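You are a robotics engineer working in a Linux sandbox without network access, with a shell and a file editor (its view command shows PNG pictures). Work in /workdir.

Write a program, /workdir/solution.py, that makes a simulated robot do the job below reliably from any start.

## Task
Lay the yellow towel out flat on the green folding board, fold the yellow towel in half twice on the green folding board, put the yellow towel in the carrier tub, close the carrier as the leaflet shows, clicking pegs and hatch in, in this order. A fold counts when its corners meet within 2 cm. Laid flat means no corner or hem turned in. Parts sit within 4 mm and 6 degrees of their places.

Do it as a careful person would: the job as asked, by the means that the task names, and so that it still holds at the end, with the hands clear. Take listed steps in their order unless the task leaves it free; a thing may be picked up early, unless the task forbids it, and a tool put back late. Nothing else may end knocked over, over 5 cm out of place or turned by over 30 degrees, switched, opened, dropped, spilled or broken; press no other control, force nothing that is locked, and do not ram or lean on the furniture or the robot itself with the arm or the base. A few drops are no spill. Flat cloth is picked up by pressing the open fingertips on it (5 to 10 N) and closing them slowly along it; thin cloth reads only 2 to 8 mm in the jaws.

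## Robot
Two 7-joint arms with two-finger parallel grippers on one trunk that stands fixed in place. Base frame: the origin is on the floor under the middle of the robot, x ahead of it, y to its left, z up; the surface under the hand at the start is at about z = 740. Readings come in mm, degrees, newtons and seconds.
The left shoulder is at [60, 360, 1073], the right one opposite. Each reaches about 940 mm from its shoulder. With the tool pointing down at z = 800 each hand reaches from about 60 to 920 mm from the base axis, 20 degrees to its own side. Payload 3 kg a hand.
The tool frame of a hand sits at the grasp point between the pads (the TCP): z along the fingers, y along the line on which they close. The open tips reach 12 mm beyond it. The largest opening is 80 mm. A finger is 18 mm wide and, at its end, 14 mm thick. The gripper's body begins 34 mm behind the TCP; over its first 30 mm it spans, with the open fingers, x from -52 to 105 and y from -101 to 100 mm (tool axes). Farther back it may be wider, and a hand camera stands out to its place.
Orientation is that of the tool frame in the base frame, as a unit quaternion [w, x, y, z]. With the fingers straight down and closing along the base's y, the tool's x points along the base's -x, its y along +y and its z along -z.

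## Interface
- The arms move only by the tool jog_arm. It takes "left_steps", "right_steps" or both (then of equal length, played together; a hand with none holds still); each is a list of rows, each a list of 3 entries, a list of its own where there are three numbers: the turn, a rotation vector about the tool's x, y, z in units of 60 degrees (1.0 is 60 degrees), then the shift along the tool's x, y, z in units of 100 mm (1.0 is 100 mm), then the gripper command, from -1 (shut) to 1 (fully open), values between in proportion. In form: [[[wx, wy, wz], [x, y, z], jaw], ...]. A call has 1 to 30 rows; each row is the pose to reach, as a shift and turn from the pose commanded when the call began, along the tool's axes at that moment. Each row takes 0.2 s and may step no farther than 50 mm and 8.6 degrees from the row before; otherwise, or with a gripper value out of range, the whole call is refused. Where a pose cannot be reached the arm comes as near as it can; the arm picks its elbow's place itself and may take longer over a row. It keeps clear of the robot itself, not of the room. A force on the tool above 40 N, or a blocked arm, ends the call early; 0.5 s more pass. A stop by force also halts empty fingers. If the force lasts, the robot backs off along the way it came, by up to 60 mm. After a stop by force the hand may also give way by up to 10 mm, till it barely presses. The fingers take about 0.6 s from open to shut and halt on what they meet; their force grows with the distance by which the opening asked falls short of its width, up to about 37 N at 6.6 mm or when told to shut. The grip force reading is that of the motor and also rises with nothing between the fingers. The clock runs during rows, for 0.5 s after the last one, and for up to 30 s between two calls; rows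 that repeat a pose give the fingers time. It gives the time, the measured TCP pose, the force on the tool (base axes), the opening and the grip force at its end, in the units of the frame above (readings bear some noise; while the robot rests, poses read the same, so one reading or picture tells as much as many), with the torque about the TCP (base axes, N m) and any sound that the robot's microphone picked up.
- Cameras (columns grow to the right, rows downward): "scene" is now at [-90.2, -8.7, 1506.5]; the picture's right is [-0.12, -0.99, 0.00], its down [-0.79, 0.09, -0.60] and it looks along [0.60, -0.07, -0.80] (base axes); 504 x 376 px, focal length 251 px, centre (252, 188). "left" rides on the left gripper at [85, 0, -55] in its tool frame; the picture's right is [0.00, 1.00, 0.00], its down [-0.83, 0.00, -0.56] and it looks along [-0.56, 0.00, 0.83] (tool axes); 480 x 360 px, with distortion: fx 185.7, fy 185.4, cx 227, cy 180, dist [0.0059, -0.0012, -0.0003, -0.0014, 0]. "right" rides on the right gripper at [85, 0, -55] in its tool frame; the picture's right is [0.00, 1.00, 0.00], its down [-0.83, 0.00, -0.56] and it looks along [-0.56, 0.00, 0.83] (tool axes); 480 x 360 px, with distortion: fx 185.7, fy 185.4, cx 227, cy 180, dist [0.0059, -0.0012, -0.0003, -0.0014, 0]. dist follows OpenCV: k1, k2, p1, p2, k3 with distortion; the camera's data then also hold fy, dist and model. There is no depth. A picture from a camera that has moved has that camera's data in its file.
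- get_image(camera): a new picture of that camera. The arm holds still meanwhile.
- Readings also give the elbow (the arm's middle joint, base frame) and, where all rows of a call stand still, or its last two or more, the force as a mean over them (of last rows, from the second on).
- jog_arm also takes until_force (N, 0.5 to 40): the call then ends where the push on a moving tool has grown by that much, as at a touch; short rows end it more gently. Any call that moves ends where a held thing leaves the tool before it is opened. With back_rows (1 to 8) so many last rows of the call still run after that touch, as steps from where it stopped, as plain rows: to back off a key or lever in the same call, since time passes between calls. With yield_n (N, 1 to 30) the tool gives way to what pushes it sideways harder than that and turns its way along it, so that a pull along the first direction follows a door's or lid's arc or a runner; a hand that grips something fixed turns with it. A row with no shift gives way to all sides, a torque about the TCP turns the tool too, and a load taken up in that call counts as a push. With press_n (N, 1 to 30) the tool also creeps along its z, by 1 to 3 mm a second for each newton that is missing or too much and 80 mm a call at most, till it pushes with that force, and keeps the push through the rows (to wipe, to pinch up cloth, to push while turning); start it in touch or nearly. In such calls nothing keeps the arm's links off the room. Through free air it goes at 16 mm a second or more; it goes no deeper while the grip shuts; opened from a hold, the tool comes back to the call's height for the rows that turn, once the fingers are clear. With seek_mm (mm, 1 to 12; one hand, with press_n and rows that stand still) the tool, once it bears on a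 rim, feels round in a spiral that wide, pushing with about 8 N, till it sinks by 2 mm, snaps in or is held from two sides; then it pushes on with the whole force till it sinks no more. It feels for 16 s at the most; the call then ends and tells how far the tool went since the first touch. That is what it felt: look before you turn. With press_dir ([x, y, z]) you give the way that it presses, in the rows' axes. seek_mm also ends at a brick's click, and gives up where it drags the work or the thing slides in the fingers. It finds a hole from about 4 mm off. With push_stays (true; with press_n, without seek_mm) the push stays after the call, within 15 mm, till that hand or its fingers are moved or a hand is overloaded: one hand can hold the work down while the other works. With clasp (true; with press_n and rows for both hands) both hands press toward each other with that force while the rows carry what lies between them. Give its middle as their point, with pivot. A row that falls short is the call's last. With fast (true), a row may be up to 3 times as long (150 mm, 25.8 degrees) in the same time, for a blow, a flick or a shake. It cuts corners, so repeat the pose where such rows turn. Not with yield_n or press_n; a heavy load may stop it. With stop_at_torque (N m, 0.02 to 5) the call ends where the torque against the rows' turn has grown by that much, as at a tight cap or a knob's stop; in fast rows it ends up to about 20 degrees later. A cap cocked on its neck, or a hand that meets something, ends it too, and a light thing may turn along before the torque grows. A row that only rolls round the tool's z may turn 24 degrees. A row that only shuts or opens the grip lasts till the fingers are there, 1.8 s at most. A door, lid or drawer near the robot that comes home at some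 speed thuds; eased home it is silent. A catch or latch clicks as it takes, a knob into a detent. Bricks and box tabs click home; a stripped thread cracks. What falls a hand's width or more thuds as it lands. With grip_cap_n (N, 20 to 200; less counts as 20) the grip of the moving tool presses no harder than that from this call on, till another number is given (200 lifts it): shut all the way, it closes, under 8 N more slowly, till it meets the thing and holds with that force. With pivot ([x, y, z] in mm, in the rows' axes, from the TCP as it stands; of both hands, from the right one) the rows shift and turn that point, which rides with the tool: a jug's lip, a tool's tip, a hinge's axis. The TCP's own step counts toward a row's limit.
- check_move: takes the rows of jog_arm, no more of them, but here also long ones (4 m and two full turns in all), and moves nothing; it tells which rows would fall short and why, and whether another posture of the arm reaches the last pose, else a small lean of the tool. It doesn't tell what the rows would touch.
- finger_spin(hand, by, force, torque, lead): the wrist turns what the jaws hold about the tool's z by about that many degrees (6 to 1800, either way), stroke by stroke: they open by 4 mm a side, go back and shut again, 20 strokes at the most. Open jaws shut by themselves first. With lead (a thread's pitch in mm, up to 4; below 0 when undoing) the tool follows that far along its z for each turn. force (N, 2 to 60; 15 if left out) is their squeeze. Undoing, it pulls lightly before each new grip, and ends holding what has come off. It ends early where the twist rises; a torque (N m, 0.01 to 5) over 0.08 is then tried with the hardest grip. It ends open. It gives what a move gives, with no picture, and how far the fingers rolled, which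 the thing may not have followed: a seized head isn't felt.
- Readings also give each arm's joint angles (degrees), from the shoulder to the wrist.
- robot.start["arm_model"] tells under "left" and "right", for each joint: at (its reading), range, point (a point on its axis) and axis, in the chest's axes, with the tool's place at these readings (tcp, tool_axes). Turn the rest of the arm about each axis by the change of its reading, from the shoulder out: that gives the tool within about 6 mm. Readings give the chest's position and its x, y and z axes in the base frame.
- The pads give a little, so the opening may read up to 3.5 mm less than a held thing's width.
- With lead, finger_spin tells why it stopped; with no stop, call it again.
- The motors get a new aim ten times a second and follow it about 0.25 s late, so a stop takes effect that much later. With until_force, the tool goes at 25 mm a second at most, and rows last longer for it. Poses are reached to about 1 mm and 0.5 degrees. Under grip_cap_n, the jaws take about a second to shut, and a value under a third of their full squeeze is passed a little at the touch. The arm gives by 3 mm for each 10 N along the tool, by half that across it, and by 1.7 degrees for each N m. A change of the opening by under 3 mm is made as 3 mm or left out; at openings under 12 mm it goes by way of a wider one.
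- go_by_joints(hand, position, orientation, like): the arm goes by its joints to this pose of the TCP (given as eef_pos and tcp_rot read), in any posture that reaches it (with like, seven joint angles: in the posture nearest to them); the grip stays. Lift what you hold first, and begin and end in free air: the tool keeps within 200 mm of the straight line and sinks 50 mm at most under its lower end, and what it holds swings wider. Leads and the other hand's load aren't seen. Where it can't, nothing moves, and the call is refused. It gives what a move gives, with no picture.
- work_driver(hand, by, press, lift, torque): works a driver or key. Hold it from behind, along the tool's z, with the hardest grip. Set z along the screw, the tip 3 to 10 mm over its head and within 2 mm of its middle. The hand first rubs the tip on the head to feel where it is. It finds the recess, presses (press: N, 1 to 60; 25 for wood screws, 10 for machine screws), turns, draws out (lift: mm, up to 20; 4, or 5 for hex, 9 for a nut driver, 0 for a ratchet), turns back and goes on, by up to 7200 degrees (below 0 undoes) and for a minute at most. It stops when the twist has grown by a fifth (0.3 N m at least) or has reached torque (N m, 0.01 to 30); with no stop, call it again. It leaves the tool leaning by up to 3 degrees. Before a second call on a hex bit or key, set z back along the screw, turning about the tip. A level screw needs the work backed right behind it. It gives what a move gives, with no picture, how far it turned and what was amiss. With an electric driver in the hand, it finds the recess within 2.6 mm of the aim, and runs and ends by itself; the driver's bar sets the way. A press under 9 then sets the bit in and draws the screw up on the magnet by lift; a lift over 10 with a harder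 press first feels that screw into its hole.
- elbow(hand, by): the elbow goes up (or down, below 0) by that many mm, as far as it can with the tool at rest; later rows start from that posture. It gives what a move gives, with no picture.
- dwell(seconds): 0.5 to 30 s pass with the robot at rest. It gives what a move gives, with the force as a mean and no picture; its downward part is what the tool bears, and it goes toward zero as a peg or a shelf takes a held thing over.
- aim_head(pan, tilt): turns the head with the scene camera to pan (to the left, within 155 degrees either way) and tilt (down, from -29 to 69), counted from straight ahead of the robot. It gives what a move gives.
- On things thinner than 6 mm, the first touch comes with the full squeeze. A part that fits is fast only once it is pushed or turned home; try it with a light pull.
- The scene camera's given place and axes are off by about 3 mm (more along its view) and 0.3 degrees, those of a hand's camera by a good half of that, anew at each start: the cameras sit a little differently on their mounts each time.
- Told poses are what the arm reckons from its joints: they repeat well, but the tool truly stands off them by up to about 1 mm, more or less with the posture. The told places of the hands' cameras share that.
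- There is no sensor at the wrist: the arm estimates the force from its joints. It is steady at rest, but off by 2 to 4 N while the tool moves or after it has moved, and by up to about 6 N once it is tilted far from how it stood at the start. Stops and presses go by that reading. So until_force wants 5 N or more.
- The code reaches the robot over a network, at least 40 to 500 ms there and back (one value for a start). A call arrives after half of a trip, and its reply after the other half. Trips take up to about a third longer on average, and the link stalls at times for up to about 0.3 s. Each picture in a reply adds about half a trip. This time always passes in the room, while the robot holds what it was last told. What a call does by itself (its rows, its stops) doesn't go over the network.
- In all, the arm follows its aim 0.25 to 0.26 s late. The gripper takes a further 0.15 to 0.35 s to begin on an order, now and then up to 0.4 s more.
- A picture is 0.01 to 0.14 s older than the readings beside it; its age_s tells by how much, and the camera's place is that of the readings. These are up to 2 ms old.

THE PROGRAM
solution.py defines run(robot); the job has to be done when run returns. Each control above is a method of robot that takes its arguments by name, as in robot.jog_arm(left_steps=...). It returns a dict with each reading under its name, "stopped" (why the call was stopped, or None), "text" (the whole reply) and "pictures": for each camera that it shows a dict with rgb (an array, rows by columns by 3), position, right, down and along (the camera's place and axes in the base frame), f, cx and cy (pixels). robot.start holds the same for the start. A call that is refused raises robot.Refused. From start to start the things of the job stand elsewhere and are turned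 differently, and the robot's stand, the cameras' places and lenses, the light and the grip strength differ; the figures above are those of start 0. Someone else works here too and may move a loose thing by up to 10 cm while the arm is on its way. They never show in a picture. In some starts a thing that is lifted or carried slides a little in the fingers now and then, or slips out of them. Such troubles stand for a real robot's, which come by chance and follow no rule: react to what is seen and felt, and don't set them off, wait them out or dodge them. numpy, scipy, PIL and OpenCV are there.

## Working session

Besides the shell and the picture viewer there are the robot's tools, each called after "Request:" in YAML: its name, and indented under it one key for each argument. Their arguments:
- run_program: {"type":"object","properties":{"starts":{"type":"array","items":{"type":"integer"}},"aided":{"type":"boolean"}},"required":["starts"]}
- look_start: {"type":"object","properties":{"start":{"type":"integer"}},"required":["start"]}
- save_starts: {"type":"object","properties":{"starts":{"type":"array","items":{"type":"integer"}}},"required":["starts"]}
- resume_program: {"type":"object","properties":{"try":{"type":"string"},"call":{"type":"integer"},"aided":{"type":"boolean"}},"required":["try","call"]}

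Start 0 reads:
time: 0.0
left_eef_pos: [607.9, 280.2, 997.5]
left_tcp_rot: [0.001, -0.001, 1.0, 0.0]
left_contact_force: [0.0, 0.0, 0.0]
left_wrist_torque: [0.0, 0.0, 0.0]
left_opening: 80.0
left_gripper_force: 0.0
left_joint angles: [4.6, 5.8, 3.7, 122.8, -0.4, 51.4, 8.7]
left_elbow: [173.0, 346.1, 1378.9]
right_eef_pos: [590.6, -160.1, 1049.2]
right_tcp_rot: [0.0, 0.0, 1.0, 0.0]
right_contact_force: [0.0, 0.0, 0.0]
right_wrist_torque: [0.0, 0.0, 0.0]
right_opening: 80.0
right_gripper_force: 0.0
right_joint angles: [15.6, 4.5, 5.2, 116.3, -0.5, 59.3, 21.0]
right_elbow: [160.8, -324.0, 1382.0]
chest position: [-0.0, 0.1, 1073.1]
chest axes: [[1.0, 0.0, 0.0], [0.0, 1.0, 0.0], [0.0, 0.0, 1.0]]
head pan, tilt: [-6.7, 52.8]
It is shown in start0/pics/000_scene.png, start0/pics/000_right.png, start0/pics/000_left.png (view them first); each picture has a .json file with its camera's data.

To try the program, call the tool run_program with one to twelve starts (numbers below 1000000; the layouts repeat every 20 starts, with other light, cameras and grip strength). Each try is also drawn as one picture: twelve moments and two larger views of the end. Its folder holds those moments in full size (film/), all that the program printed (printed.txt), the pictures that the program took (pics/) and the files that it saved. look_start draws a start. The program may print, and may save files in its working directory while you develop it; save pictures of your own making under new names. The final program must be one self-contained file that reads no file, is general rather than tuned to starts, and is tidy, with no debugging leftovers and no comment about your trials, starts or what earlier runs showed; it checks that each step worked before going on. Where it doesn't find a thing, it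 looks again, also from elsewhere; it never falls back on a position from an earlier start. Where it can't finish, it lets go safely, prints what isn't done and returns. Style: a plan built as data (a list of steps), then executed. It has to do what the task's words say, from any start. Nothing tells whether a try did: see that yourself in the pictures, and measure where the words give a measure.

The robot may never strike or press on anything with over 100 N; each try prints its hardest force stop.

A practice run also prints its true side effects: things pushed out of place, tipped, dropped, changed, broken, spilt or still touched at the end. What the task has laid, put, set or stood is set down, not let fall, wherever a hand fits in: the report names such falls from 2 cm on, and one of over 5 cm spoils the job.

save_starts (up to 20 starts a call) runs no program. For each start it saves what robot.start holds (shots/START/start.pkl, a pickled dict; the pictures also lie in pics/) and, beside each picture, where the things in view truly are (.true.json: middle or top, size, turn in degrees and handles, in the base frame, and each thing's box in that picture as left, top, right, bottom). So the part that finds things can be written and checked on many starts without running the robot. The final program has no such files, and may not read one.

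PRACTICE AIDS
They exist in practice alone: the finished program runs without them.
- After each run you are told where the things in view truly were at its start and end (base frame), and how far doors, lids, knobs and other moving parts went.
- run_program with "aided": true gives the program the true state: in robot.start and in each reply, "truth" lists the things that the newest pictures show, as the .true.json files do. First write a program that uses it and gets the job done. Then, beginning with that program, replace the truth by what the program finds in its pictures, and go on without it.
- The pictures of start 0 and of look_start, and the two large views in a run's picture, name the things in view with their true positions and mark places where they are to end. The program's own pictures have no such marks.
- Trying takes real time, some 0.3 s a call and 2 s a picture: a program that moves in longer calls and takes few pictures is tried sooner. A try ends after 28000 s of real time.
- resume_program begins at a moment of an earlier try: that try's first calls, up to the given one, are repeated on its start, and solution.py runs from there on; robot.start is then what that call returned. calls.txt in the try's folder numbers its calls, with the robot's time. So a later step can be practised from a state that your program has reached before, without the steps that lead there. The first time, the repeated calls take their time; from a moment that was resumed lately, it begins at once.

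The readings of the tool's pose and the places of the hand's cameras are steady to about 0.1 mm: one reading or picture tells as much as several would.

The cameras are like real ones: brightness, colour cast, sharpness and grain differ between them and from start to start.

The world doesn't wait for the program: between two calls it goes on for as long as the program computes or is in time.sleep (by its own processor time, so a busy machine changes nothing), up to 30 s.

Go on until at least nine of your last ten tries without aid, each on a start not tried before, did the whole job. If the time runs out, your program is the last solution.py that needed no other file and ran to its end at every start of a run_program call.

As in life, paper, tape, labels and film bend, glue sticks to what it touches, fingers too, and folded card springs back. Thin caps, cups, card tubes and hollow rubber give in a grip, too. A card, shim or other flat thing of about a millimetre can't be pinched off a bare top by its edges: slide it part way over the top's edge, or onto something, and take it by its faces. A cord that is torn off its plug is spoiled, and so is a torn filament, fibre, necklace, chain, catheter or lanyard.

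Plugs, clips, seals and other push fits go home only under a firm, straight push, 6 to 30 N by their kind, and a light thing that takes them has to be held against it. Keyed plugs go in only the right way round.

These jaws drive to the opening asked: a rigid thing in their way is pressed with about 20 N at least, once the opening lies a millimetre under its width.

```bash
cd /workdir; ls -laR . | head -100; nproc; free -g; python3 -c "import sys; print(sys.version)"; pip list 2>/dev/null | head -100
```

```text
.:
total 16
drwxr-xr-x  4 agent agent 4096 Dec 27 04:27 .
drwxr-xr-x 22 root  root  4096 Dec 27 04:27 ..
drwxr-xr-x  2 agent agent 4096 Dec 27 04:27 pics
drwxr-xr-x  3 agent agent 4096 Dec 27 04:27 start0

./pics:
total 8
drwxr-xr-x 2 agent agent 4096 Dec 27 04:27 .
drwxr-xr-x 4 agent agent 4096 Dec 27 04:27 ..

./start0:
total 12
drwxr-xr-x 3 agent agent 4096 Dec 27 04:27 .
drwxr-xr-x 4 agent agent 4096 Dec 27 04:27 ..
drwxr-xr-x 2 agent agent 4096 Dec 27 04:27 pics

./start0/pics:
total 788
drwxr-xr-x 2 agent agent   4096 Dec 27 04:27 .
drwxr-xr-x 3 agent agent   4096 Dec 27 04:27 ..
-rw-r--r-- 1 agent agent    275 Jan  1  1970 000_left.json
-rw-r--r-- 1 agent agent 212387 Jan  1  1970 000_left.png
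-rw-r--r-- 1 agent agent    275 Jan  1  1970 000_right.json
-rw-r--r-- 1 agent agent 264381 Jan  1  1970 000_right.png
-rw-r--r-- 1 agent agent    195 Jan  1  1970 000_scene.json
-rw-r--r-- 1 agent agent 305026 Jan  1  1970 000_scene.png
2
               total        used        free      shared  buff/cache   available
Mem:               3           0           3           0           0           3
Swap:              0           0           0
3.13.15 (main, Aug  5 2026, 12:25:43) [GCC 15.3.0]
```

View /workdir/start0/pics/000_scene.png

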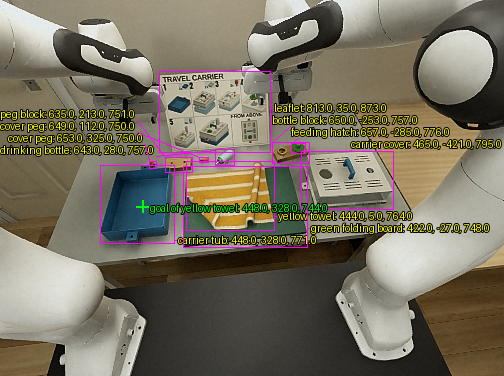

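View /workdir/start0/pics/000_right.png

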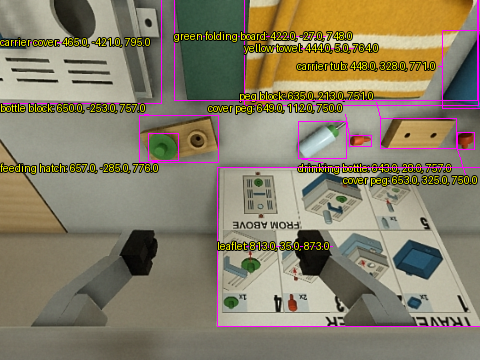

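View /workdir/start0/pics/000_left.png

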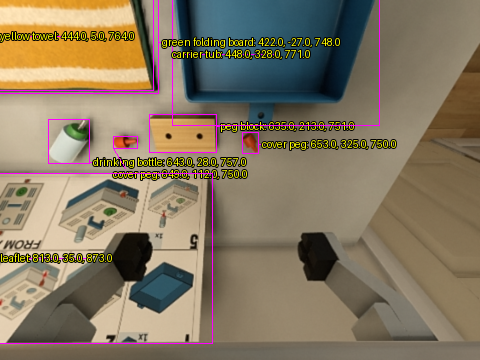

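Request:
save_starts:
  starts: [0,1,2,3,4,5,6,7,8,9,10,11,12,13,14,15,16,17,18,19]

```text
shots/0: start.pkl, pics/000_scene.true.json, pics/000_right.true.json, pics/000_left.true.json
shots/1: start.pkl, pics/000_scene.true.json, pics/000_right.true.json, pics/000_left.true.json
shots/2: start.pkl, pics/000_scene.true.json, pics/000_right.true.json, pics/000_left.true.json
shots/3: start.pkl, pics/000_scene.true.json, pics/000_right.true.json, pics/000_left.true.json
shots/4: start.pkl, pics/000_scene.true.json, pics/000_right.true.json, pics/000_left.true.json
shots/5: start.pkl, pics/000_scene.true.json, pics/000_right.true.json, pics/000_left.true.json
shots/6: start.pkl, pics/000_scene.true.json, pics/000_right.true.json, pics/000_left.true.json
shots/7: start.pkl, pics/000_scene.true.json, pics/000_right.true.json, pics/000_left.true.json
shots/8: start.pkl, pics/000_scene.true.json, pics/000_right.true.json, pics/000_left.true.json
shots/9: start.pkl, pics/000_scene.true.json, pics/000_right.true.json, pics/000_left.true.json
shots/10: start.pkl, pics/000_scene.true.json, pics/000_right.true.json, pics/000_left.true.json
shots/11: start.pkl, pics/000_scene.true.json, pics/000_right.true.json, pics/000_left.true.json
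shots/12: start.pkl, pics/000_scene.true.json, pics/000_right.true.json, pics/000_left.true.json
shots/13: start.pkl, pics/000_scene.true.json, pics/000_right.true.json, pics/000_left.true.json
shots/14: start.pkl, pics/000_scene.true.json, pics/000_right.true.json, pics/000_left.true.json
shots/15: start.pkl, pics/000_scene.true.json, pics/000_right.true.json, pics/000_left.true.json
shots/16: start.pkl, pics/000_scene.true.json, pics/000_right.true.json, pics/000_left.true.json
shots/17: start.pkl, pics/000_scene.true.json, pics/000_right.true.json, pics/000_left.true.json
shots/18: start.pkl, pics/000_scene.true.json, pics/000_right.true.json, pics/000_left.true.json
shots/19: start.pkl, pics/000_scene.true.json, pics/000_right.true.json, pics/000_left.true.json
```

```bash
cd /workdir; cat start0/pics/*.json; python3 -c "
import numpy, scipy, PIL, cv2
print(numpy.__version__, scipy.__version__, PIL.__version__, cv2.__version__)
"; python3 -c "import matplotlib" ; python3 -c "import skimage"; which gcc g++
```

```text
{"position": [522.9, 280.9, 1052.6], "right": [-0.0016, 1.0, -0.0016], "down": [0.8265, 0.0022, 0.5629], "along": [0.5629, -0.0004, -0.8265], "f": 185.7, "cx": 227.0, "cy": 180.0, "fy": 185.4, "dist": [0.0059, -0.0012, -0.0003, -0.0014, 0], "model": "radial", "age_s": 0.031}{"position": [506.3, -160.5, 1103.8], "right": [0.0002, 1.0, -0.0008], "down": [0.8273, 0.0002, 0.5619], "along": [0.5618, -0.0007, -0.8273], "f": 185.7, "cx": 227.0, "cy": 180.0, "fy": 185.4, "dist": [0.0059, -0.0012, -0.0003, -0.0014, 0], "model": "radial", "age_s": 0.027}{"position": [-90.2, -8.7, 1506.5], "right": [-0.1166, -0.9932, 0.0], "down": [-0.7908, 0.0929, -0.605], "along": [0.6009, -0.0706, -0.7962], "f": 250.6, "cx": 252.0, "cy": 188.0, "age_s": 0.046}2.3.5 1.16.1 12.3.0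 4.12.0Traceback (most recent call last):
  File "<string>", line 1, in <module>
    import matplotlib
ModuleNotFoundError: No module named 'matplotlib'
Traceback (most recent call last):
  File "<string>", line 1, in <module>
    import skimage
ModuleNotFoundError: No module named 'skimage'
which: no gcc in (/usr/local/sbin:/usr/local/bin:/usr/sbin:/usr/bin:/sbin:/bin)
which: no g++ in (/usr/local/sbin:/usr/local/bin:/usr/sbin:/usr/bin:/sbin:/bin)
```

```bash
cd /workdir; ls shots/0 shots/0/pics; cat shots/0/pics/000_scene.true.json; echo; cat shots/0/pics/000_left.true.json; python3 -c "
import pickle
s=pickle.load(open('shots/0/start.pkl','rb'))
for k,v in s.items():
    if k=='pictures':
        for c,p in v.items(): print(c,{a:(b if a!='rgb' else b.shape) for a,b in p.items()})
    else: print(k,':',v)
"
```

```text
shots/0:
pics
start.pkl

shots/0/pics:
000_left.json
000_left.png
000_left.true.json
000_right.json
000_right.png
000_right.true.json
000_scene.json
000_scene.png
000_scene.true.json
{"time_s": 0.0, "things": [{"name": "yellow towel", "centre": [444.0, 5.0, 764.0], "corners": [[315.0, 69.0, 764.0], [322.0, -129.0, 759.0], [580.0, -128.0, 759.0], [565.0, 176.0, 759.0]], "top_z": 794.0, "own_corners": [[580.0, -128.0, 759.0], [565.0, 176.0, 759.0], [404.0, 37.0, 764.0], [322.0, -129.0, 759.0]], "lies_open": 0.77, "box": [186, 161, 274, 230]}, {"name": "green folding board", "top": [422.0, -27.0, 756.0], "size": [400.0, 290.0], "yaw": 90.0}, {"name": "carrier tub", "top": [448.0, 328.0, 744.0], "size": [190.0, 250.0], "yaw": -90.0}, {"name": "carrier cover", "centre": [465.0, -421.0, 795.0], "size": [204.0, 318.0, 110.0], "yaw": 179.0, "tilt": 0, "foot_top_z": [740.0, 850.0], "box": [301, 151, 393, 209]}, {"name": "drinking bottle", "centre": [643.0, 28.0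, 757.0], "size": [34.0, 34.0, 92.0], "yaw": 43.0, "tilt": 90, "foot_top_z": [740.0, 774.0], "box": [215, 149, 234, 165]}, {"name": "cover peg", "centre": [653.0, 325.0, 750.0], "size": [20.0, 20.0, 35.0], "yaw": 34.0, "tilt": 90, "foot_top_z": [740.0, 760.0], "box": [149, 161, 156, 168]}, {"name": "cover peg", "centre": [649.0, 112.0, 750.0], "size": [20.0, 20.0, 35.0], "yaw": 96.0, "tilt": 90, "foot_top_z": [740.0, 760.0], "box": [199, 157, 208, 162]}, {"name": "feeding hatch", "centre": [657.0, -285.0, 776.0], "size": [56.0, 56.0, 28.0], "yaw": 102.0, "tilt": 0, "foot_top_z": [762.0, 789.0], "box": [291, 143, 305, 153]}, {"name": "peg block", "centre": [635.0, 213.0, 751.0], "size": [100.0, 56.0, 22.0], "yaw": -90.0, "tilt": 0, "foot_top_z": [740.0, 762.0], "box": [165, 157, 192, 172]}, {"name": "carrier tub", "centre": [448.0, 328.0, 771.0], "size": [196.0, 318.0, 62.0], "yaw": -90.0, "tilt": 0, "foot_top_z": [740.0, 802.0], "box": [100, 165, 174, 243]}, {"name": "bottle block", "centre": [650.0, -253.0, 757.0], "size": [140.0, 64.0, 34.0], "yaw": -78.0, "tilt": 0, "foot_top_z": [740.0, 774.0], "box": [272, 142, 309, 163]}, {"name": "leaflet", "centre": [813.0, 35.0, 873.0], "size": [420.0, 193.0, 265.0], "yaw": -90.0, "tilt": 0, "foot_top_z": [740.0, 1005.0], "box": [159, 71, 270, 152]}, {"name": "green folding board", "centre": [422.0, -27.0, 748.0], "size": [410.0, 300.0, 16.0], "yaw": -90.0, "tilt": 0, "foot_top_z": [740.0, 756.0], "box": [183, 166, 307, 247]}]}
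{"time_s": 0.0, "things": [{"name": "yellow towel", "centre": [444.0, 5.0, 764.0], "corners": [[315.0, 69.0, 764.0], [322.0, -129.0, 759.0], [580.0, -128.0, 759.0], [565.0, 176.0, 759.0]], "top_z": 794.0, "own_corners": [[580.0, -128.0, 759.0], [565.0, 176.0, 759.0], [404.0, 37.0, 764.0], [322.0, -129.0, 759.0]], "lies_open": 0.77, "box": [-32, -13, 153, 90]}, {"name": "green folding board", "top": [422.0, -27.0, 756.0], "size": [400.0, 290.0], "yaw": 90.0}, {"name": "carrier tub", "top": [448.0, 328.0, 744.0], "size": [190.0, 250.0], "yaw": -90.0}, {"name": "carrier cover", "centre": [465.0, -421.0, 795.0], "size": [204.0, 318.0, 110.0], "yaw": 179.0, "tilt": 0, "foot_top_z": [740.0, 850.0]}, {"name": "drinking bottle", "centre": [643.0, 28.0, 757.0], "size": [34.0, 34.0, 92.0], "yaw": 43.0, "tilt": 90, "foot_top_z": [740.0, 774.0], "box": [48, 119, 89, 163]}, {"name": "cover peg", "centre": [653.0, 325.0, 750.0], "size": [20.0, 20.0, 35.0], "yaw": 34.0, "tilt": 90, "foot_top_z": [740.0, 760.0], "box": [242, 132, 258, 153]}, {"name": "cover peg", "centre": [649.0, 112.0, 750.0], "size": [20.0, 20.0, 35.0], "yaw": 96.0, "tilt": 90, "foot_top_z": [740.0, 760.0], "box": [113, 136, 137, 148]}, {"name": "feeding hatch", "centre": [657.0, -285.0, 776.0], "size": [56.0, 56.0, 28.0], "yaw": 102.0, "tilt": 0, "foot_top_z": [762.0, 789.0]}, {"name": "peg block", "centre": [635.0, 213.0, 751.0], "size": [100.0, 56.0, 22.0], "yaw": -90.0, "tilt": 0, "foot_top_z": [740.0, 762.0], "box": [149, 114, 216, 152]}, {"name": "carrier tub", "centre": [448.0, 328.0, 771.0], "size": [196.0, 318.0, 62.0], "yaw": -90.0, "tilt": 0, "foot_top_z": [740.0, 802.0], "box": [172, -12, 379, 125]}, {"name": "bottle block", "centre": [650.0, -253.0, 757.0], "size": [140.0, 64.0, 34.0], "yaw": -78.0, "tilt":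 0, "foot_top_z": [740.0, 774.0]}, {"name": "leaflet", "centre": [813.0, 35.0, 873.0], "size": [420.0, 193.0, 265.0], "yaw": -90.0, "tilt": 0, "foot_top_z": [740.0, 1005.0], "box": [-32, 173, 212, 343]}, {"name": "green folding board", "centre": [422.0, -27.0, 748.0], "size": [410.0, 300.0, 16.0], "yaw": -90.0, "tilt": 0, "foot_top_z": [740.0, 756.0], "box": [-32, -13, 158, 93]}]}stopped : None
text : time: 0.0
left_eef_pos: [607.9, 280.2, 997.5]
left_tcp_rot: [0.001, -0.001, 1.0, 0.0]
left_contact_force: [0.0, 0.0, 0.0]
left_wrist_torque: [0.0, 0.0, 0.0]
left_opening: 80.0
left_gripper_force: 0.0
left_joint angles: [4.6, 5.8, 3.7, 122.8, -0.4, 51.4, 8.7]
left_elbow: [173.0, 346.1, 1378.9]
right_eef_pos: [590.6, -160.1, 1049.2]
right_tcp_rot: [0.0, 0.0, 1.0, 0.0]
right_contact_force: [0.0, 0.0, 0.0]
right_wrist_torque: [0.0, 0.0, 0.0]
right_opening: 80.0
right_gripper_force: 0.0
right_joint angles: [15.6, 4.5, 5.2, 116.3, -0.5, 59.3, 21.0]
right_elbow: [160.8, -324.0, 1382.0]
chest position: [-0.0, 0.1, 1073.1]
chest axes: [[1.0, 0.0, 0.0], [0.0, 1.0, 0.0], [0.0, 0.0, 1.0]]
head pan, tilt: [-6.7, 52.8]
time : 0.0
left_eef_pos : [607.9, 280.2, 997.5]
left_tcp_rot : [0.001, -0.001, 1.0, 0.0]
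left_contact_force : [0.0, 0.0, 0.0]
left_wrist_torque : [0.0, 0.0, 0.0]
left_opening : 80.0
left_gripper_force : 0.0
left_joint angles : [4.6, 5.8, 3.7, 122.8, -0.4, 51.4, 8.7]
left_elbow : [173.0, 346.1, 1378.9]
right_eef_pos : [590.6, -160.1, 1049.2]
right_tcp_rot : [0.0, 0.0, 1.0, 0.0]
right_contact_force : [0.0, 0.0, 0.0]
right_wrist_torque : [0.0, 0.0, 0.0]
right_opening : 80.0
right_gripper_force : 0.0
right_joint angles : [15.6, 4.5, 5.2, 116.3, -0.5, 59.3, 21.0]
right_elbow : [160.8, -324.0, 1382.0]
chest position : [-0.0, 0.1, 1073.1]
chest axes : [[1.0, 0.0, 0.0], [0.0, 1.0, 0.0], [0.0, 0.0, 1.0]]
head pan, tilt : [-6.7, 52.8]
scene {'position': array([ -90.2,   -8.7, 1506.5]), 'right': array([-0.1166, -0.9932,  0.    ]), 'down': array([-0.7908,  0.0929, -0.605 ]), 'along': array([ 0.6009, -0.0706, -0.7962]), 'f': 250.6, 'cx': 252.0, 'cy': 188.0, 'age_s': 0.046, 'rgb': (376, 504, 3)}
right {'position': array([ 506.3, -160.5, 1103.8]), 'right': array([ 2.e-04,  1.e+00, -8.e-04]), 'down': array([8.273e-01, 2.000e-04, 5.619e-01]), 'along': array([ 5.618e-01, -7.000e-04, -8.273e-01]), 'f': 185.7, 'cx': 227.0, 'cy': 180.0, 'fy': 185.4, 'dist': array([ 0.0059, -0.0012, -0.0003, -0.0014,  0.    ]), 'model': 'radial', 'age_s': 0.027, 'rgb': (360, 480, 3)}
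left {'position': array([ 522.9,  280.9, 1052.6]), 'right': array([-0.0016,  1.    , -0.0016]), 'down': array([0.8265, 0.0022, 0.5629]), 'along': array([ 5.629e-01, -4.000e-04, -8.265e-01]), 'f': 185.7, 'cx': 227.0, 'cy': 180.0, 'fy': 185.4, 'dist': array([ 0.0059, -0.0012, -0.0003, -0.0014,  0.    ]), 'model': 'radial', 'age_s': 0.031, 'rgb': (360, 480, 3)}
arm_model : {'left': {'at': [4.62, 5.75, 3.71, 122.81, -0.43, 51.37, 8.68], 'range': [[-164.0, 164.0], [-99.0, 99.0], [-164.0, 164.0], [6.0, 174.0], [-164.0, 164.0], [-33.0, 179.0], [-209.0, 119.0]], 'point': [[60.0, 360.0, 0.0], [60.0, 360.0, 0.0], [91.6, 357.4, 314.4], [172.8, 345.5, 306.2], [520.6, 293.5, 131.4], [520.6, 293.5, 131.4], [607.8, 280.3, 24.5]], 'axis': [[0.0, 0.0, -1.0], [0.0806, 0.9967, 0.0], [-0.0999, 0.0081, -0.995], [0.1447, 0.9895, -0.0065], [-0.7732, 0.1172, 0.6232], [0.1494, 0.9888, -0.0006], [-0.0013, 0.0008, 1.0]], 'slides': [False, False, False, False, False, False, False], 'tcp': [607.9, 280.2, -75.5], 'tool_axes': [[-1.0, -0.0015, -0.0013], [-0.0015, 1.0, -0.0008], [0.0013, -0.0008, -1.0]]}, 'right': {'at': [15.6, 4.52, 5.15, 116.25, -0.47, 59.26, 20.98], 'range': [[-164.0, 164.0], [-99.0, 99.0], [-164.0, 164.0], [6.0, 174.0], [-164.0, 164.0], [-33.0, 179.0], [-209.0, 119.0]], 'point': [[60.0, -360.0, 0.0], [60.0, -360.0, 0.0], [84.0, -353.3, 315.0], [160.9, -324.1, 308.6], [508.6, -191.5, 183.1], [508.6, -191.5, 183.1], [590.8, -160.0, 76.1]], 'axis': [[0.0, 0.0, 1.0], [-0.2689, 0.9632, 0.0], [0.0758, 0.0212, 0.9969], [-0.3541, 0.9352, 0.0071], [0.8025, 0.3077, -0.5113], [-0.358, 0.9337, 0.0], [-0.0001, -0.0001, -1.0]], 'slides': [False, False, False, False, False, False, False], 'tcp': [590.8, -160.0, -23.9], 'tool_axes': [[-1.0, 0.0, 0.0001], [0.0, 1.0, -0.0001], [-0.0001, -0.0001, -1.0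]]}}
```

```bash
cd /workdir; mkdir -p v; python3 -c "
import pickle, numpy as np, cv2
for g in range(5):
    ims=[]
    for i in range(g*4,g*4+4):
        s=pickle.load(open(f'shots/{i}/start.pkl','rb'))
        im=s['pictures']['scene']['rgb'][40:290,60:440]
        im=cv2.resize(im,None,fx=2.5,fy=2.5,interpolation=cv2.INTER_CUBIC)
        cv2.putText(im,str(i),(10,30),0,1,(255,0,0),2)
        ims.append(im)
    M=np.vstack([np.hstack(ims[:2]),np.hstack(ims[2:])])
    cv2.imwrite(f'v/sc{g}.png',M[...,::-1])
"
```

```text
(no output)
```

View /workdir/v/sc0.png

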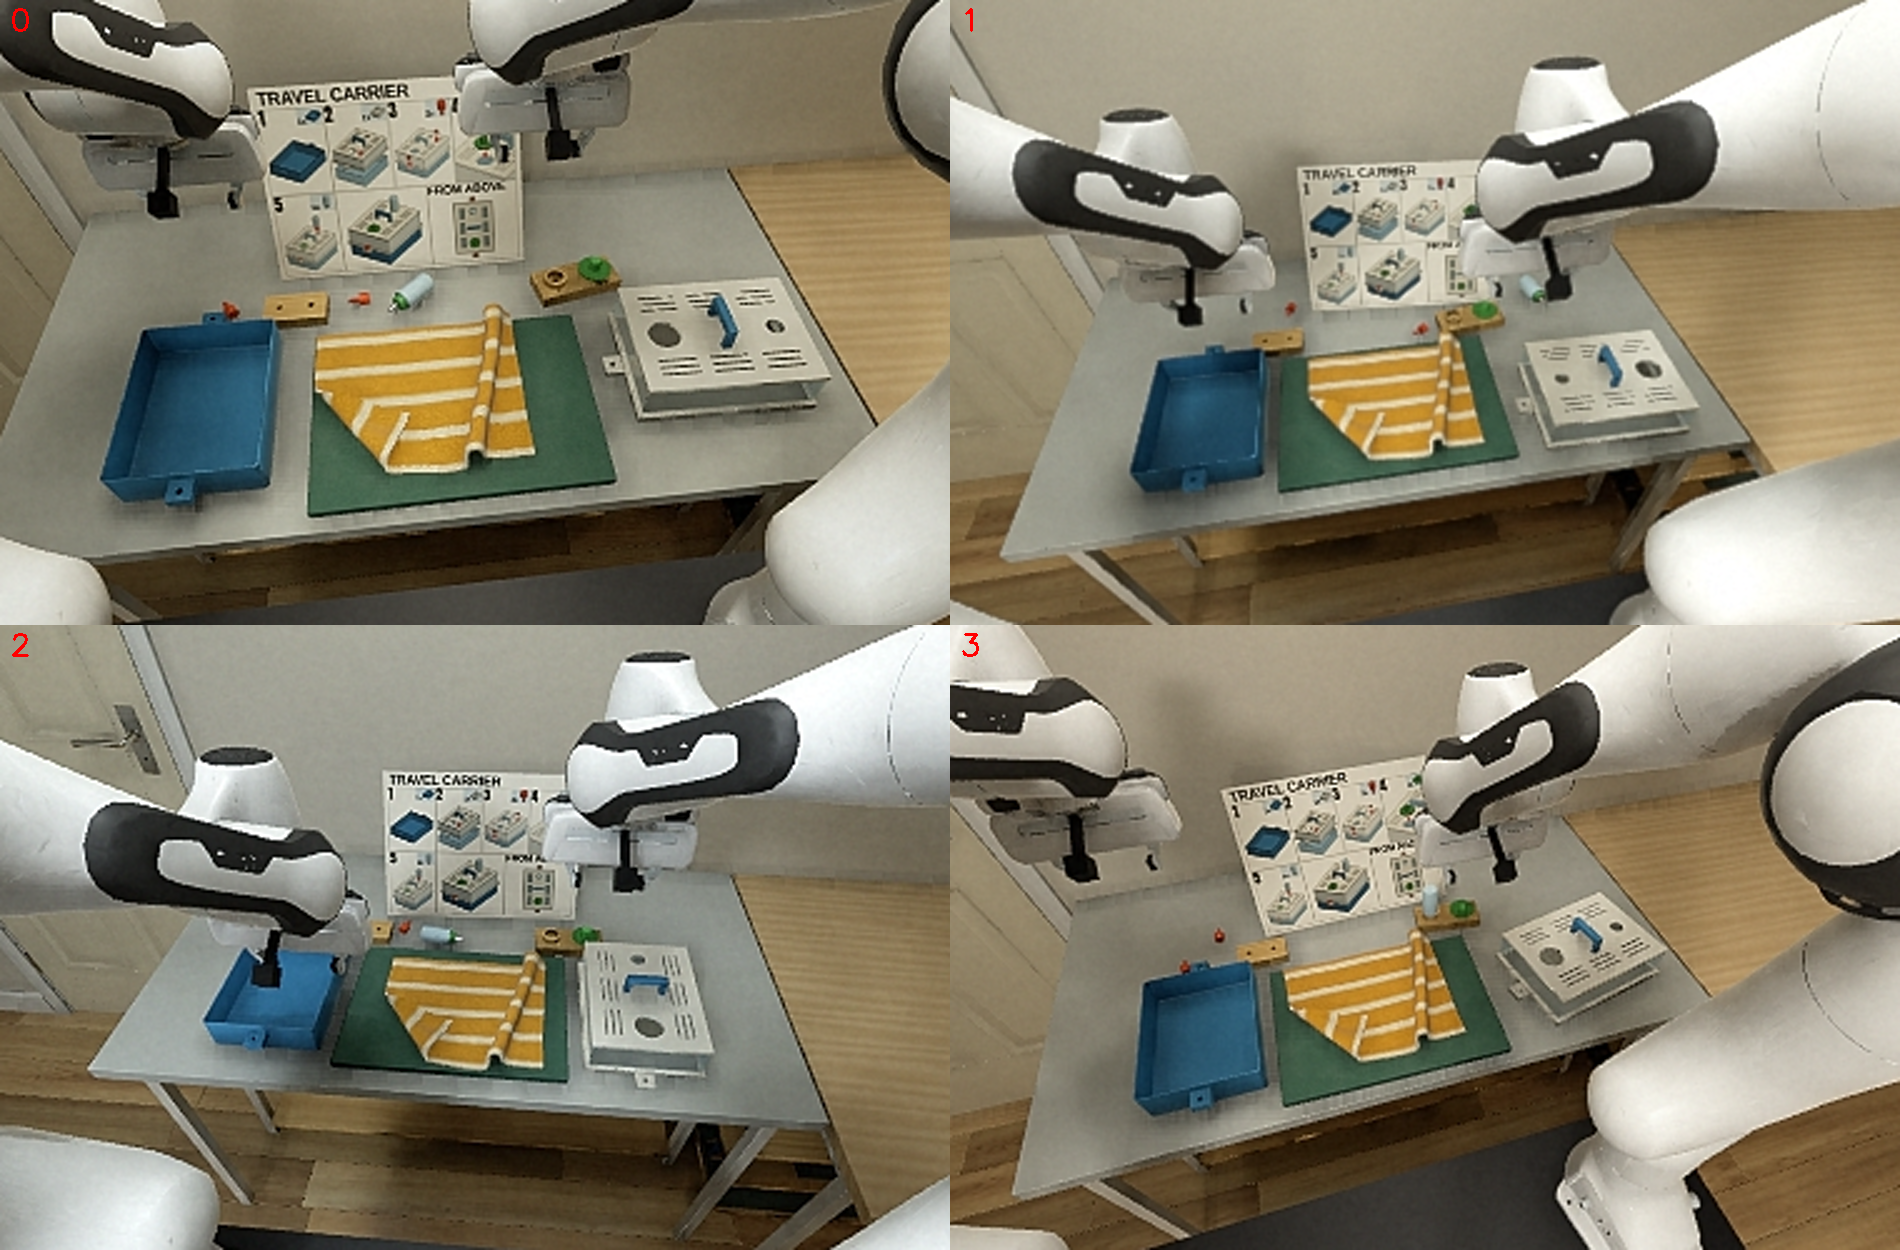

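View /workdir/v/sc1.png

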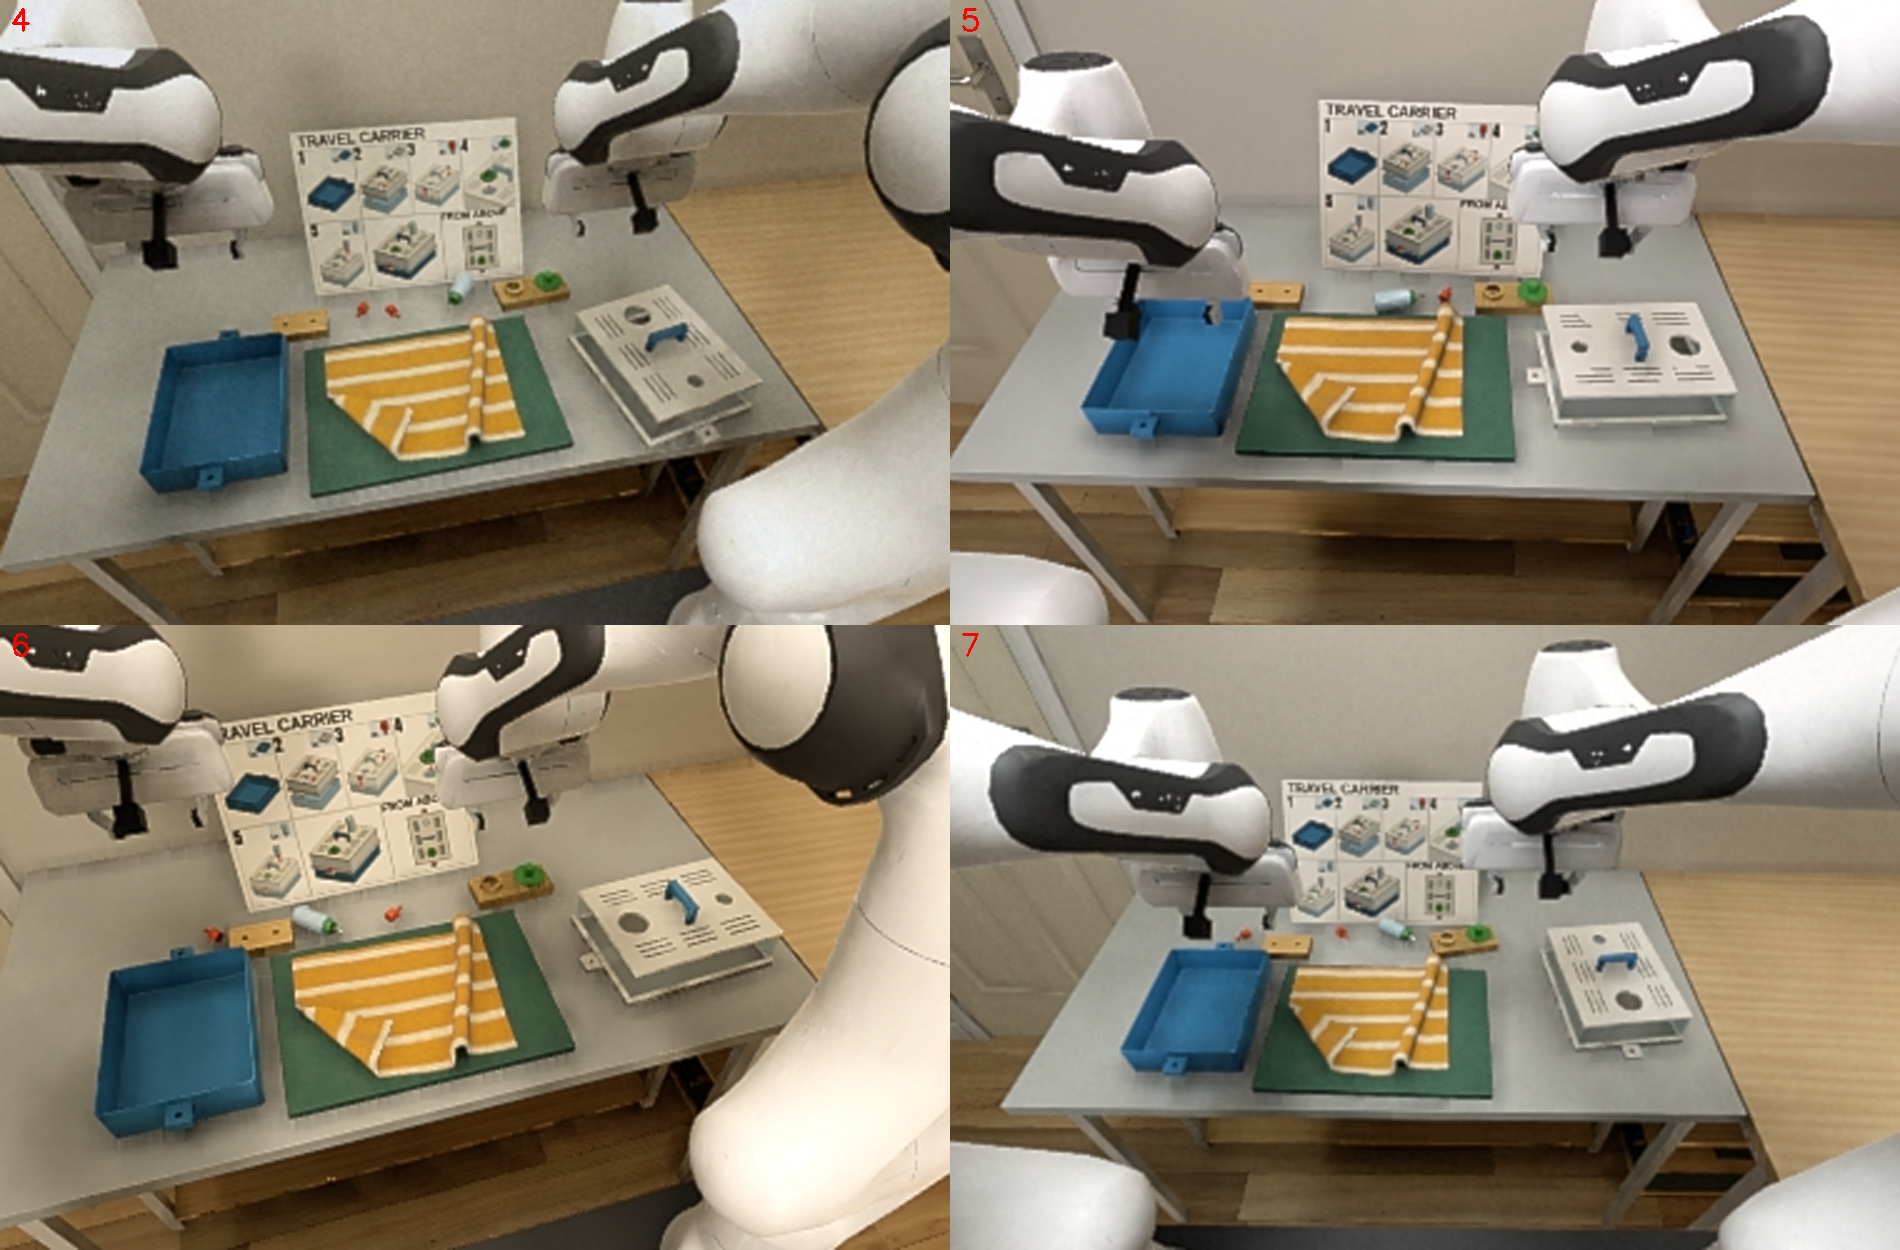

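```bash
cd /workdir; python3 -c "
import json,pickle
for i in range(20):
    t=json.load(open(f'shots/{i}/pics/000_scene.true.json'))['things']
    s=pickle.load(open(f'shots/{i}/start.pkl','rb'))
    print('==',i,'L',s['left_eef_pos'],'R',s['right_eef_pos'], 'chest',s['chest position'], 'head', s['head pan, tilt'])
    o=[]
    for x in t:
        n=x['name']
        if n=='yellow towel': print('  towel',[[int(a) for a in c] for c in x['own_corners']],x['top_z'],x['lies_open'])
        elif 'centre' in x: o.append(n.split()[-2][:3]+n.split()[-1][:5]+str([int(a) for a in x['centre']]).replace(' ','')+'y%d'%x['yaw']+('t%d'%x['tilt'] if x['tilt'] else '') if ' ' in n else n+str([int(a) for a in x['centre']]).replace(' ','')+'y%d'%x['yaw'])
    print('  ',' '.join(sorted(o)))
"
```

```text
== 0 L [607.9, 280.2, 997.5] R [590.6, -160.1, 1049.2] chest [-0.0, 0.1, 1073.1] head [-6.7, 52.8]
  towel [[580, -128, 759], [565, 176, 759], [404, 37, 764], [322, -129, 759]] 794.0 0.77
   botblock[650,-253,757]y-78 carcover[465,-421,795]y179 cartub[448,328,771]y-90 covpeg[649,112,750]y96t90 covpeg[653,325,750]y34t90 dribottl[643,28,757]y43t90 feehatch[657,-285,776]y102 folboard[422,-27,748]y-90 leaflet[813,35,873]y-90 pegblock[635,213,751]y-90
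== 1 L [565.8, 204.8, 995.7] R [470.0, -252.8, 1052.7] chest [0.0, -0.1, 1073.1] head [-9.9, 47.6]
  towel [[672, -204, 759], [666, 101, 759], [501, -34, 764], [415, -198, 759]] 794.0 0.77
   botblock[741,-246,757]y-83 carcover[488,-441,795]y-1 cartub[548,278,771]y-90 covpeg[725,-134,750]y121t90 covpeg[838,141,750]y162t90 dribottl[801,-411,757]y103t90 feehatch[745,-279,776]y97 folboard[533,-50,748]y-90 pegblock[735,163,751]y-90
== 2 L [428.7, 285.9, 1003.6] R [577.3, -129.3, 1059.6] chest [-0.1, -0.1, 1073.0] head [4.7, 47.2]
  towel [[714, -64, 759], [702, 240, 759], [539, 103, 764], [456, -63, 759]] 794.0 0.78
   botblock[790,-117,757]y-87 carcover[598,-237,795]y-90 cartub[598,428,771]y-90 covpeg[813,236,750]y-111t90 covpeg[837,356,750]y-93t90 dribottl[780,149,757]y172t90 feehatch[791,-150,776]y93 folboard[588,98,748]y-90 pegblock[785,313,751]y-90
== 3 L [564.5, 231.3, 1088.2] R [501.1, -280.1, 1015.7] chest [0.1, -0.0, 1073.0] head [-16.7, 52.0]
  towel [[630, -228, 758], [615, 76, 759], [454, -63, 764], [372, -229, 759]] 794.0 0.77
   botblock[683,-293,757]y-97 carcover[474,-508,795]y-167 cartub[498,228,771]y-90 covpeg[694,270,750]y6t90 covpeg[772,200,750]y0t90 dribottl[687,-255,790]y-97 feehatch[679,-325,776]y83 folboard[470,-97,748]y-91 leaflet[847,-102,873]y-87 pegblock[685,113,751]y-90
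== 4 L [519.2, 206.4, 1091.0] R [558.6, -334.7, 1032.1] chest [0.0, 0.0, 1073.0] head [-11.1, 48.9]
  towel [[666, -186, 759], [649, 119, 759], [489, -21, 764], [408, -188, 759]] 794.0 0.78
   botblock[748,-287,757]y-86 carcover[505,-450,795]y102 cartub[548,278,771]y-90 covpeg[740,-13,750]y-149t90 covpeg[756,49,750]y151t90 dribottl[766,-143,757]y57t90 feehatch[751,-320,776]y94 folboard[525,-53,748]y-88 pegblock[735,163,751]y-90
== 5 L [445.8, 316.9, 1017.4] R [542.8, -168.6, 1058.2] chest [0.1, 0.0, 1072.8] head [2.1, 47.5]
  towel [[730, -28, 759], [715, 276, 759], [554, 137, 764], [472, -29, 759]] 794.0 0.77
   botblock[789,-123,757]y-88 carcover[614,-295,795]y4 cartub[598,428,771]y-90 covpeg[803,-2,750]y-20t90 covpeg[819,424,750]y-57t90 dribottl[777,82,757]y-166t90 feehatch[790,-156,776]y92 folboard[588,98,748]y-90 pegblock[785,313,751]y-90
== 6 L [638.4, 165.9, 1053.8] R [621.9, -274.0, 994.0] chest [0.1, -0.0, 1073.0] head [-15.8, 50.1]
  towel [[665, -235, 759], [666, 70, 759], [498, -61, 764], [408, -223, 759]] 794.0 0.76
   botblock[750,-323,757]y-87 carcover[553,-537,795]y-176 cartub[548,228,771]y-90 covpeg[741,-111,750]y-50t90 covpeg[774,193,750]y43t90 dribottl[743,16,757]y135t90 feehatch[751,-356,776]y93 folboard[538,-102,748]y-90 leaflet[921,-74,873]y-87 pegblock[735,113,751]y-90
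== 7 L [462.7, 271.6, 1053.6] R [505.3, -136.5, 1084.2] chest [-0.1, -0.0, 1073.2] head [0.5, 47.9]
  towel [[680, -28, 759], [665, 276, 759], [504, 137, 764], [422, -29, 759]] 794.0 0.77
   botblock[757,-67,757]y-77 carcover[616,-346,795]y-83 cartub[548,428,771]y-90 covpeg[772,418,750]y138t90 covpeg[781,198,750]y-135t90 dribottl[783,76,757]y-34t90 feehatch[764,-99,776]y103 folboard[526,98,748]y-91 pegblock[735,313,751]y-90
== 8 L [463.5, 293.2, 1004.5] R [483.6, -38.7, 1008.5] chest [0.0, 0.1, 1073.1] head [9.2, 54.6]
  towel [[575, -18, 759], [550, 286, 759], [394, 141, 764], [317, -28, 759]] 794.0 0.77
   botblock[635,-125,757]y-90 carcover[437,-243,795]y-91 cartub[448,428,771]y-90 covpeg[649,187,750]y-170t90 covpeg[702,370,750]y-170t90 dribottl[635,-87,790]y-90 feehatch[635,-158,776]y90 folboard[438,98,748]y-90 leaflet[802,29,873]y-95 pegblock[635,313,751]y-90
== 9 L [592.4, 189.7, 1086.9] R [594.1, -338.5, 1014.4] chest [-0.2, -0.1, 1073.1] head [-14.6, 53.8]
  towel [[570, -188, 759], [553, 116, 759], [393, -24, 764], [312, -191, 759]] 794.0 0.77
   botblock[636,-261,757]y-88 carcover[445,-463,795]y-88 cartub[448,278,771]y-90 covpeg[639,-18,750]y143t90 covpeg[668,57,750]y-6t90 dribottl[634,-127,757]y137t90 feehatch[638,-294,776]y92 folboard[434,-47,748]y-91 leaflet[819,-80,873]y-90 pegblock[635,163,751]y-90
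== 10 L [573.2, 175.6, 994.9] R [541.0, -255.3, 1068.4] chest [0.2, -0.1, 1073.0] head [-8.4, 50.5]
  towel [[613, -196, 759], [615, 109, 759], [446, -21, 764], [355, -182, 759]] 794.0 0.76
   botblock[701,-282,757]y-93 carcover[502,-449,795]y-174 cartub[498,278,771]y-90 covpeg[694,-33,750]y-150t90 covpeg[767,145,750]y22t90 dribottl[690,-158,757]y116t90 feehatch[700,-315,776]y87 folboard[481,-53,748]y-89 leaflet[866,-141,873]y-94 pegblock[685,163,751]y-90
== 11 L [638.9, 199.5, 1077.4] R [552.9, -221.2, 1086.0] chest [0.0, -0.0, 1073.0] head [-2.3, 50.3]
  towel [[620, -151, 759], [613, 154, 759], [448, 19, 764], [362, -145, 759]] 794.0 0.78
   botblock[685,-217,757]y-90 carcover[498,-337,795]y-90 cartub[498,328,771]y-90 covpeg[690,29,750]y-80t90 covpeg[702,114,750]y134t90 dribottl[781,-300,757]y166t90 feehatch[685,-250,776]y90 folboard[488,-2,748]y-90 leaflet[847,24,873]y-90 pegblock[685,213,751]y-90
== 12 L [537.2, 289.9, 1076.1] R [524.5, -153.8, 1046.9] chest [0.0, 0.1, 1073.1] head [0.9, 48.1]
  towel [[730, -78, 759], [715, 227, 759], [554, 87, 764], [472, -79, 759]] 794.0 0.77
   botblock[807,-136,757]y-90 carcover[594,-311,795]y-88 cartub[598,378,771]y-90 covpeg[833,81,750]y85t90 covpeg[849,354,750]y71t90 dribottl[766,85,757]y-18t90 feehatch[807,-169,776]y90 folboard[569,47,748]y-90 pegblock[785,263,751]y-90
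== 13 L [578.8, 244.4, 1076.7] R [595.8, -300.2, 1031.4] chest [-0.1, -0.0, 1073.1] head [-8.0, 53.4]
  towel [[574, -147, 759], [557, 158, 759], [397, 18, 764], [316, -149, 759]] 794.0 0.78
   botblock[644,-209,757]y-86 carcover[435,-386,795]y175 cartub[448,328,771]y-90 covpeg[638,-62,750]y-62t90 covpeg[665,61,750]y-74t90 dribottl[640,-365,757]y-96t90 feehatch[646,-242,776]y94 folboard[433,7,748]y-91 leaflet[813,-38,873]y-86 pegblock[635,213,751]y-90
== 14 L [518.1, 264.2, 1008.4] R [626.4, -112.0, 1061.3] chest [0.2, -0.2, 1073.0] head [2.0, 49.0]
  towel [[674, -58, 759], [667, 247, 759], [502, 112, 764], [416, -52, 759]] 794.0 0.77
   botblock[759,-155,757]y-94 carcover[537,-267,795]y-94 cartub[548,428,771]y-90 covpeg[735,-28,750]y-106t90 covpeg[783,55,750]y1t90 dribottl[741,155,757]y-9t90 feehatch[756,-188,776]y86 folboard[538,98,748]y-90 leaflet[921,78,873]y-89 pegblock[735,313,751]y-90
== 15 L [647.7, 191.7, 1018.0] R [512.2, -246.7, 1048.3] chest [-0.0, 0.1, 1073.0] head [-15.8, 52.8]
  towel [[565, -215, 759], [562, 90, 759], [396, -42, 764], [307, -206, 759]] 794.0 0.76
   botblock[635,-317,757]y-90 carcover[430,-466,795]y-90 cartub[448,228,771]y-90 covpeg[636,-13,750]y-28t90 covpeg[641,229,750]y-73t90 dribottl[630,-101,757]y175t90 feehatch[635,-350,776]y90 folboard[438,-102,748]y-90 leaflet[799,-202,873]y-85 pegblock[635,113,751]y-90
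== 16 L [548.0, 158.0, 1006.4] R [534.4, -351.1, 1057.2] chest [0.2, -0.1, 1073.1] head [-9.9, 50.9]
  towel [[635, -210, 759], [620, 95, 759], [459, -45, 764], [378, -211, 759]] 794.0 0.78
   botblock[685,-317,757]y-90 carcover[493,-453,795]y-91 cartub[498,228,771]y-90 covpeg[692,22,750]y-47t90 covpeg[710,-73,750]y44t90 dribottl[734,-164,757]y-4t90 feehatch[685,-350,776]y90 folboard[482,-107,748]y-91 leaflet[849,-30,873]y-90 pegblock[685,113,751]y-90
== 17 L [592.2, 255.8, 1018.8] R [571.0, -216.2, 1087.3] chest [-0.1, 0.1, 1073.0] head [-1.9, 52.7]
  towel [[563, -146, 759], [558, 159, 759], [392, 25, 764], [305, -138, 759]] 794.0 0.77
   botblock[635,-217,757]y-90 carcover[430,-334,795]y-91 cartub[448,328,771]y-90 covpeg[619,-54,750]y20t90 covpeg[628,2,750]y-57t90 dribottl[728,-259,757]y53t90 feehatch[635,-250,776]y90 folboard[419,1,748]y-89 leaflet[818,34,873]y-88 pegblock[635,213,751]y-90
== 18 L [580.0, 314.2, 1080.8] R [594.5, -183.4, 1000.4] chest [0.0, -0.0, 1073.0] head [-2.1, 50.7]
  towel [[628, -83, 759], [608, 221, 759], [449, 79, 764], [371, -89, 759]] 794.0 0.77
   botblock[739,-180,757]y-124 carcover[498,-287,795]y-90 cartub[498,378,771]y-90 covpeg[669,173,750]y-178t90 covpeg[743,284,750]y-67t90 dribottl[687,54,757]y-3t90 feehatch[721,-207,776]y56 folboard[478,46,748]y-89 leaflet[874,134,873]y-89 pegblock[685,263,751]y-90
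== 19 L [596.7, 122.0, 1037.4] R [543.6, -373.5, 1026.3] chest [0.0, 0.1, 1072.9] head [-5.4, 48.3]
  towel [[680, -178, 759], [665, 126, 759], [504, -13, 764], [422, -179, 759]] 794.0 0.77
   botblock[735,-267,757]y-90 carcover[536,-394,795]y-92 cartub[548,278,771]y-90 covpeg[721,-102,750]y-34t90 covpeg[743,63,750]y177t90 dribottl[792,-394,757]y-50t90 feehatch[735,-300,776]y90 folboard[529,-61,748]y-90 leaflet[906,-53,873]y-96 pegblock[735,163,751]y-90
```

```bash
mkdir -p /workdir/dev && cd /workdir/dev && cat > base0.py <<'EOF'
import time
import numpy as np
import cv2
from scipy.spatial.transform import Rotation as Rot

def unit(v):
    v = np.asarray(v, float)
    return v / np.linalg.norm(v)

def rot(axis, deg):
    return Rot.from_rotvec(unit(axis) * np.radians(deg)).as_matrix()

DOWN = np.diag([-1.0, 1.0, -1.0])
CAM_AT = np.array([85.0, 0, -55])

def tool(yaw=0, pitch=0):
    """pitch>0: fingers lean so that they point ahead (along yaw)."""
    return rot([0, 0, 1], yaw) @ rot([0, 1, 0], -pitch) @ DOWN

class Bot:
    def __init__(s, robot):
        s.r = robot
        s.last = robot.start
        s.grip = {h: robot.start[h + '_opening'] for h in ('left', 'right')}
    def pose(s, h):
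        q = s.last[h + '_tcp_rot']
        return np.array(s.last[h + '_eef_pos'], float), Rot.from_quat([q[1], q[2], q[3], q[0]]).as_matrix()
    def move(s, h, p, R=None, g=None, step=40, hold=0, **kw):
        p0, R0 = s.pose(h)
        R = R0 if R is None else R
        if g is not None: s.grip[h] = g
        p = np.array(p, float)
        rv = Rot.from_matrix(R0.T @ R).as_rotvec()
        n = max(1, int(np.ceil(max(np.linalg.norm(p - p0) / step, np.degrees(np.linalg.norm(rv)) / 8))))
        assert n + hold <= 30, n
        rows = [[list(np.degrees(rv) * k / n / 60), list(R0.T @ (p - p0) * k / n / 100), s.grip[h] / 40 - 1] for k in list(range(1, n + 1)) + [n] * hold]
        t = time.time()
        s.last = s.r.jog_arm(**{h + '_steps': rows}, **kw)
        p1, R1 = s.pose(h)
        print(h, 'to', p.round(1), 'err', (p1 - p).round(1), np.degrees(Rot.from_matrix(R.T @ R1).magnitude()).round(2), 'F', s.last[h + '_contact_force'], 'op', s.last[h+'_opening'], 'stop', s.last['stopped'], 'J', s.last[h + '_joint angles'], 'pics', list(s.last.get('pictures', {})), 't %.1f real %.1f' % (s.last['time'], time.time() - t))
        return s.last
    def look(s, h, target, dist, yaw=0, pitch=-34):
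        R = tool(yaw, pitch)
        along = R @ np.array([-0.562, 0, 0.827])
        s.move(h, np.array(target) - along * dist - R @ CAM_AT, R)
        t = time.time()
        r = s.r.get_image(camera=h)
        print('pic', time.time() - t)
        return r
EOF
cat > e1.py <<'EOF'
def run(robot):
    b = Bot(robot)
    b.move('right', [450, -400, 1050], tool())
    print(b.last['text'])
    b.move('left', [520, 200, 1030], tool())
    b.look('left', [800, 35, 875], 260, 0, 29)
    for y in (150, 35, -80):
        b.look('left', [825, y, 925], 150, 0, 29)
    for y in (-80, 35, 150):
        b.look('left', [770, y, 815], 160, 0, 15)
    b.move('left', [520, 200, 1000], tool())
    b.look('left', [653, 325, 750], 150, 0, 0)
    b.look('left', [649, 112, 750], 150, 0, 0)
    b.look('left', [643, 28, 757], 160, 0, 0)
    b.look('left', [590, 328, 800], 150, 0, 0)
    b.look('left', [305, 328, 800], 150, 0, -20)
    b.look('left', [448, 328, 780], 300, 0, -34)
    b.look('left', [440, 20, 760], 280, 0, -34)
    b.move('left', [450, 400, 1050], tool())
    b.look('right', [465, -421, 810], 250, 0, -34)
    b.look('right', [465, -421, 810], 250, 0, 10)
    b.look('right', [465, -300, 760], 200, -90, 20)
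    b.move('right', [500, -250, 1000], tool())
    b.look('right', [650, -253, 770], 170, 0, 0)
    b.look('right', [650, -253, 770], 170, 0, 25)
    b.move('right', [450, -450, 1050], tool())
    r = robot.get_image(camera='scene')
    print(r['text'])
EOF
cat base0.py e1.py > ../solution.py
```

```text
(no output)
```

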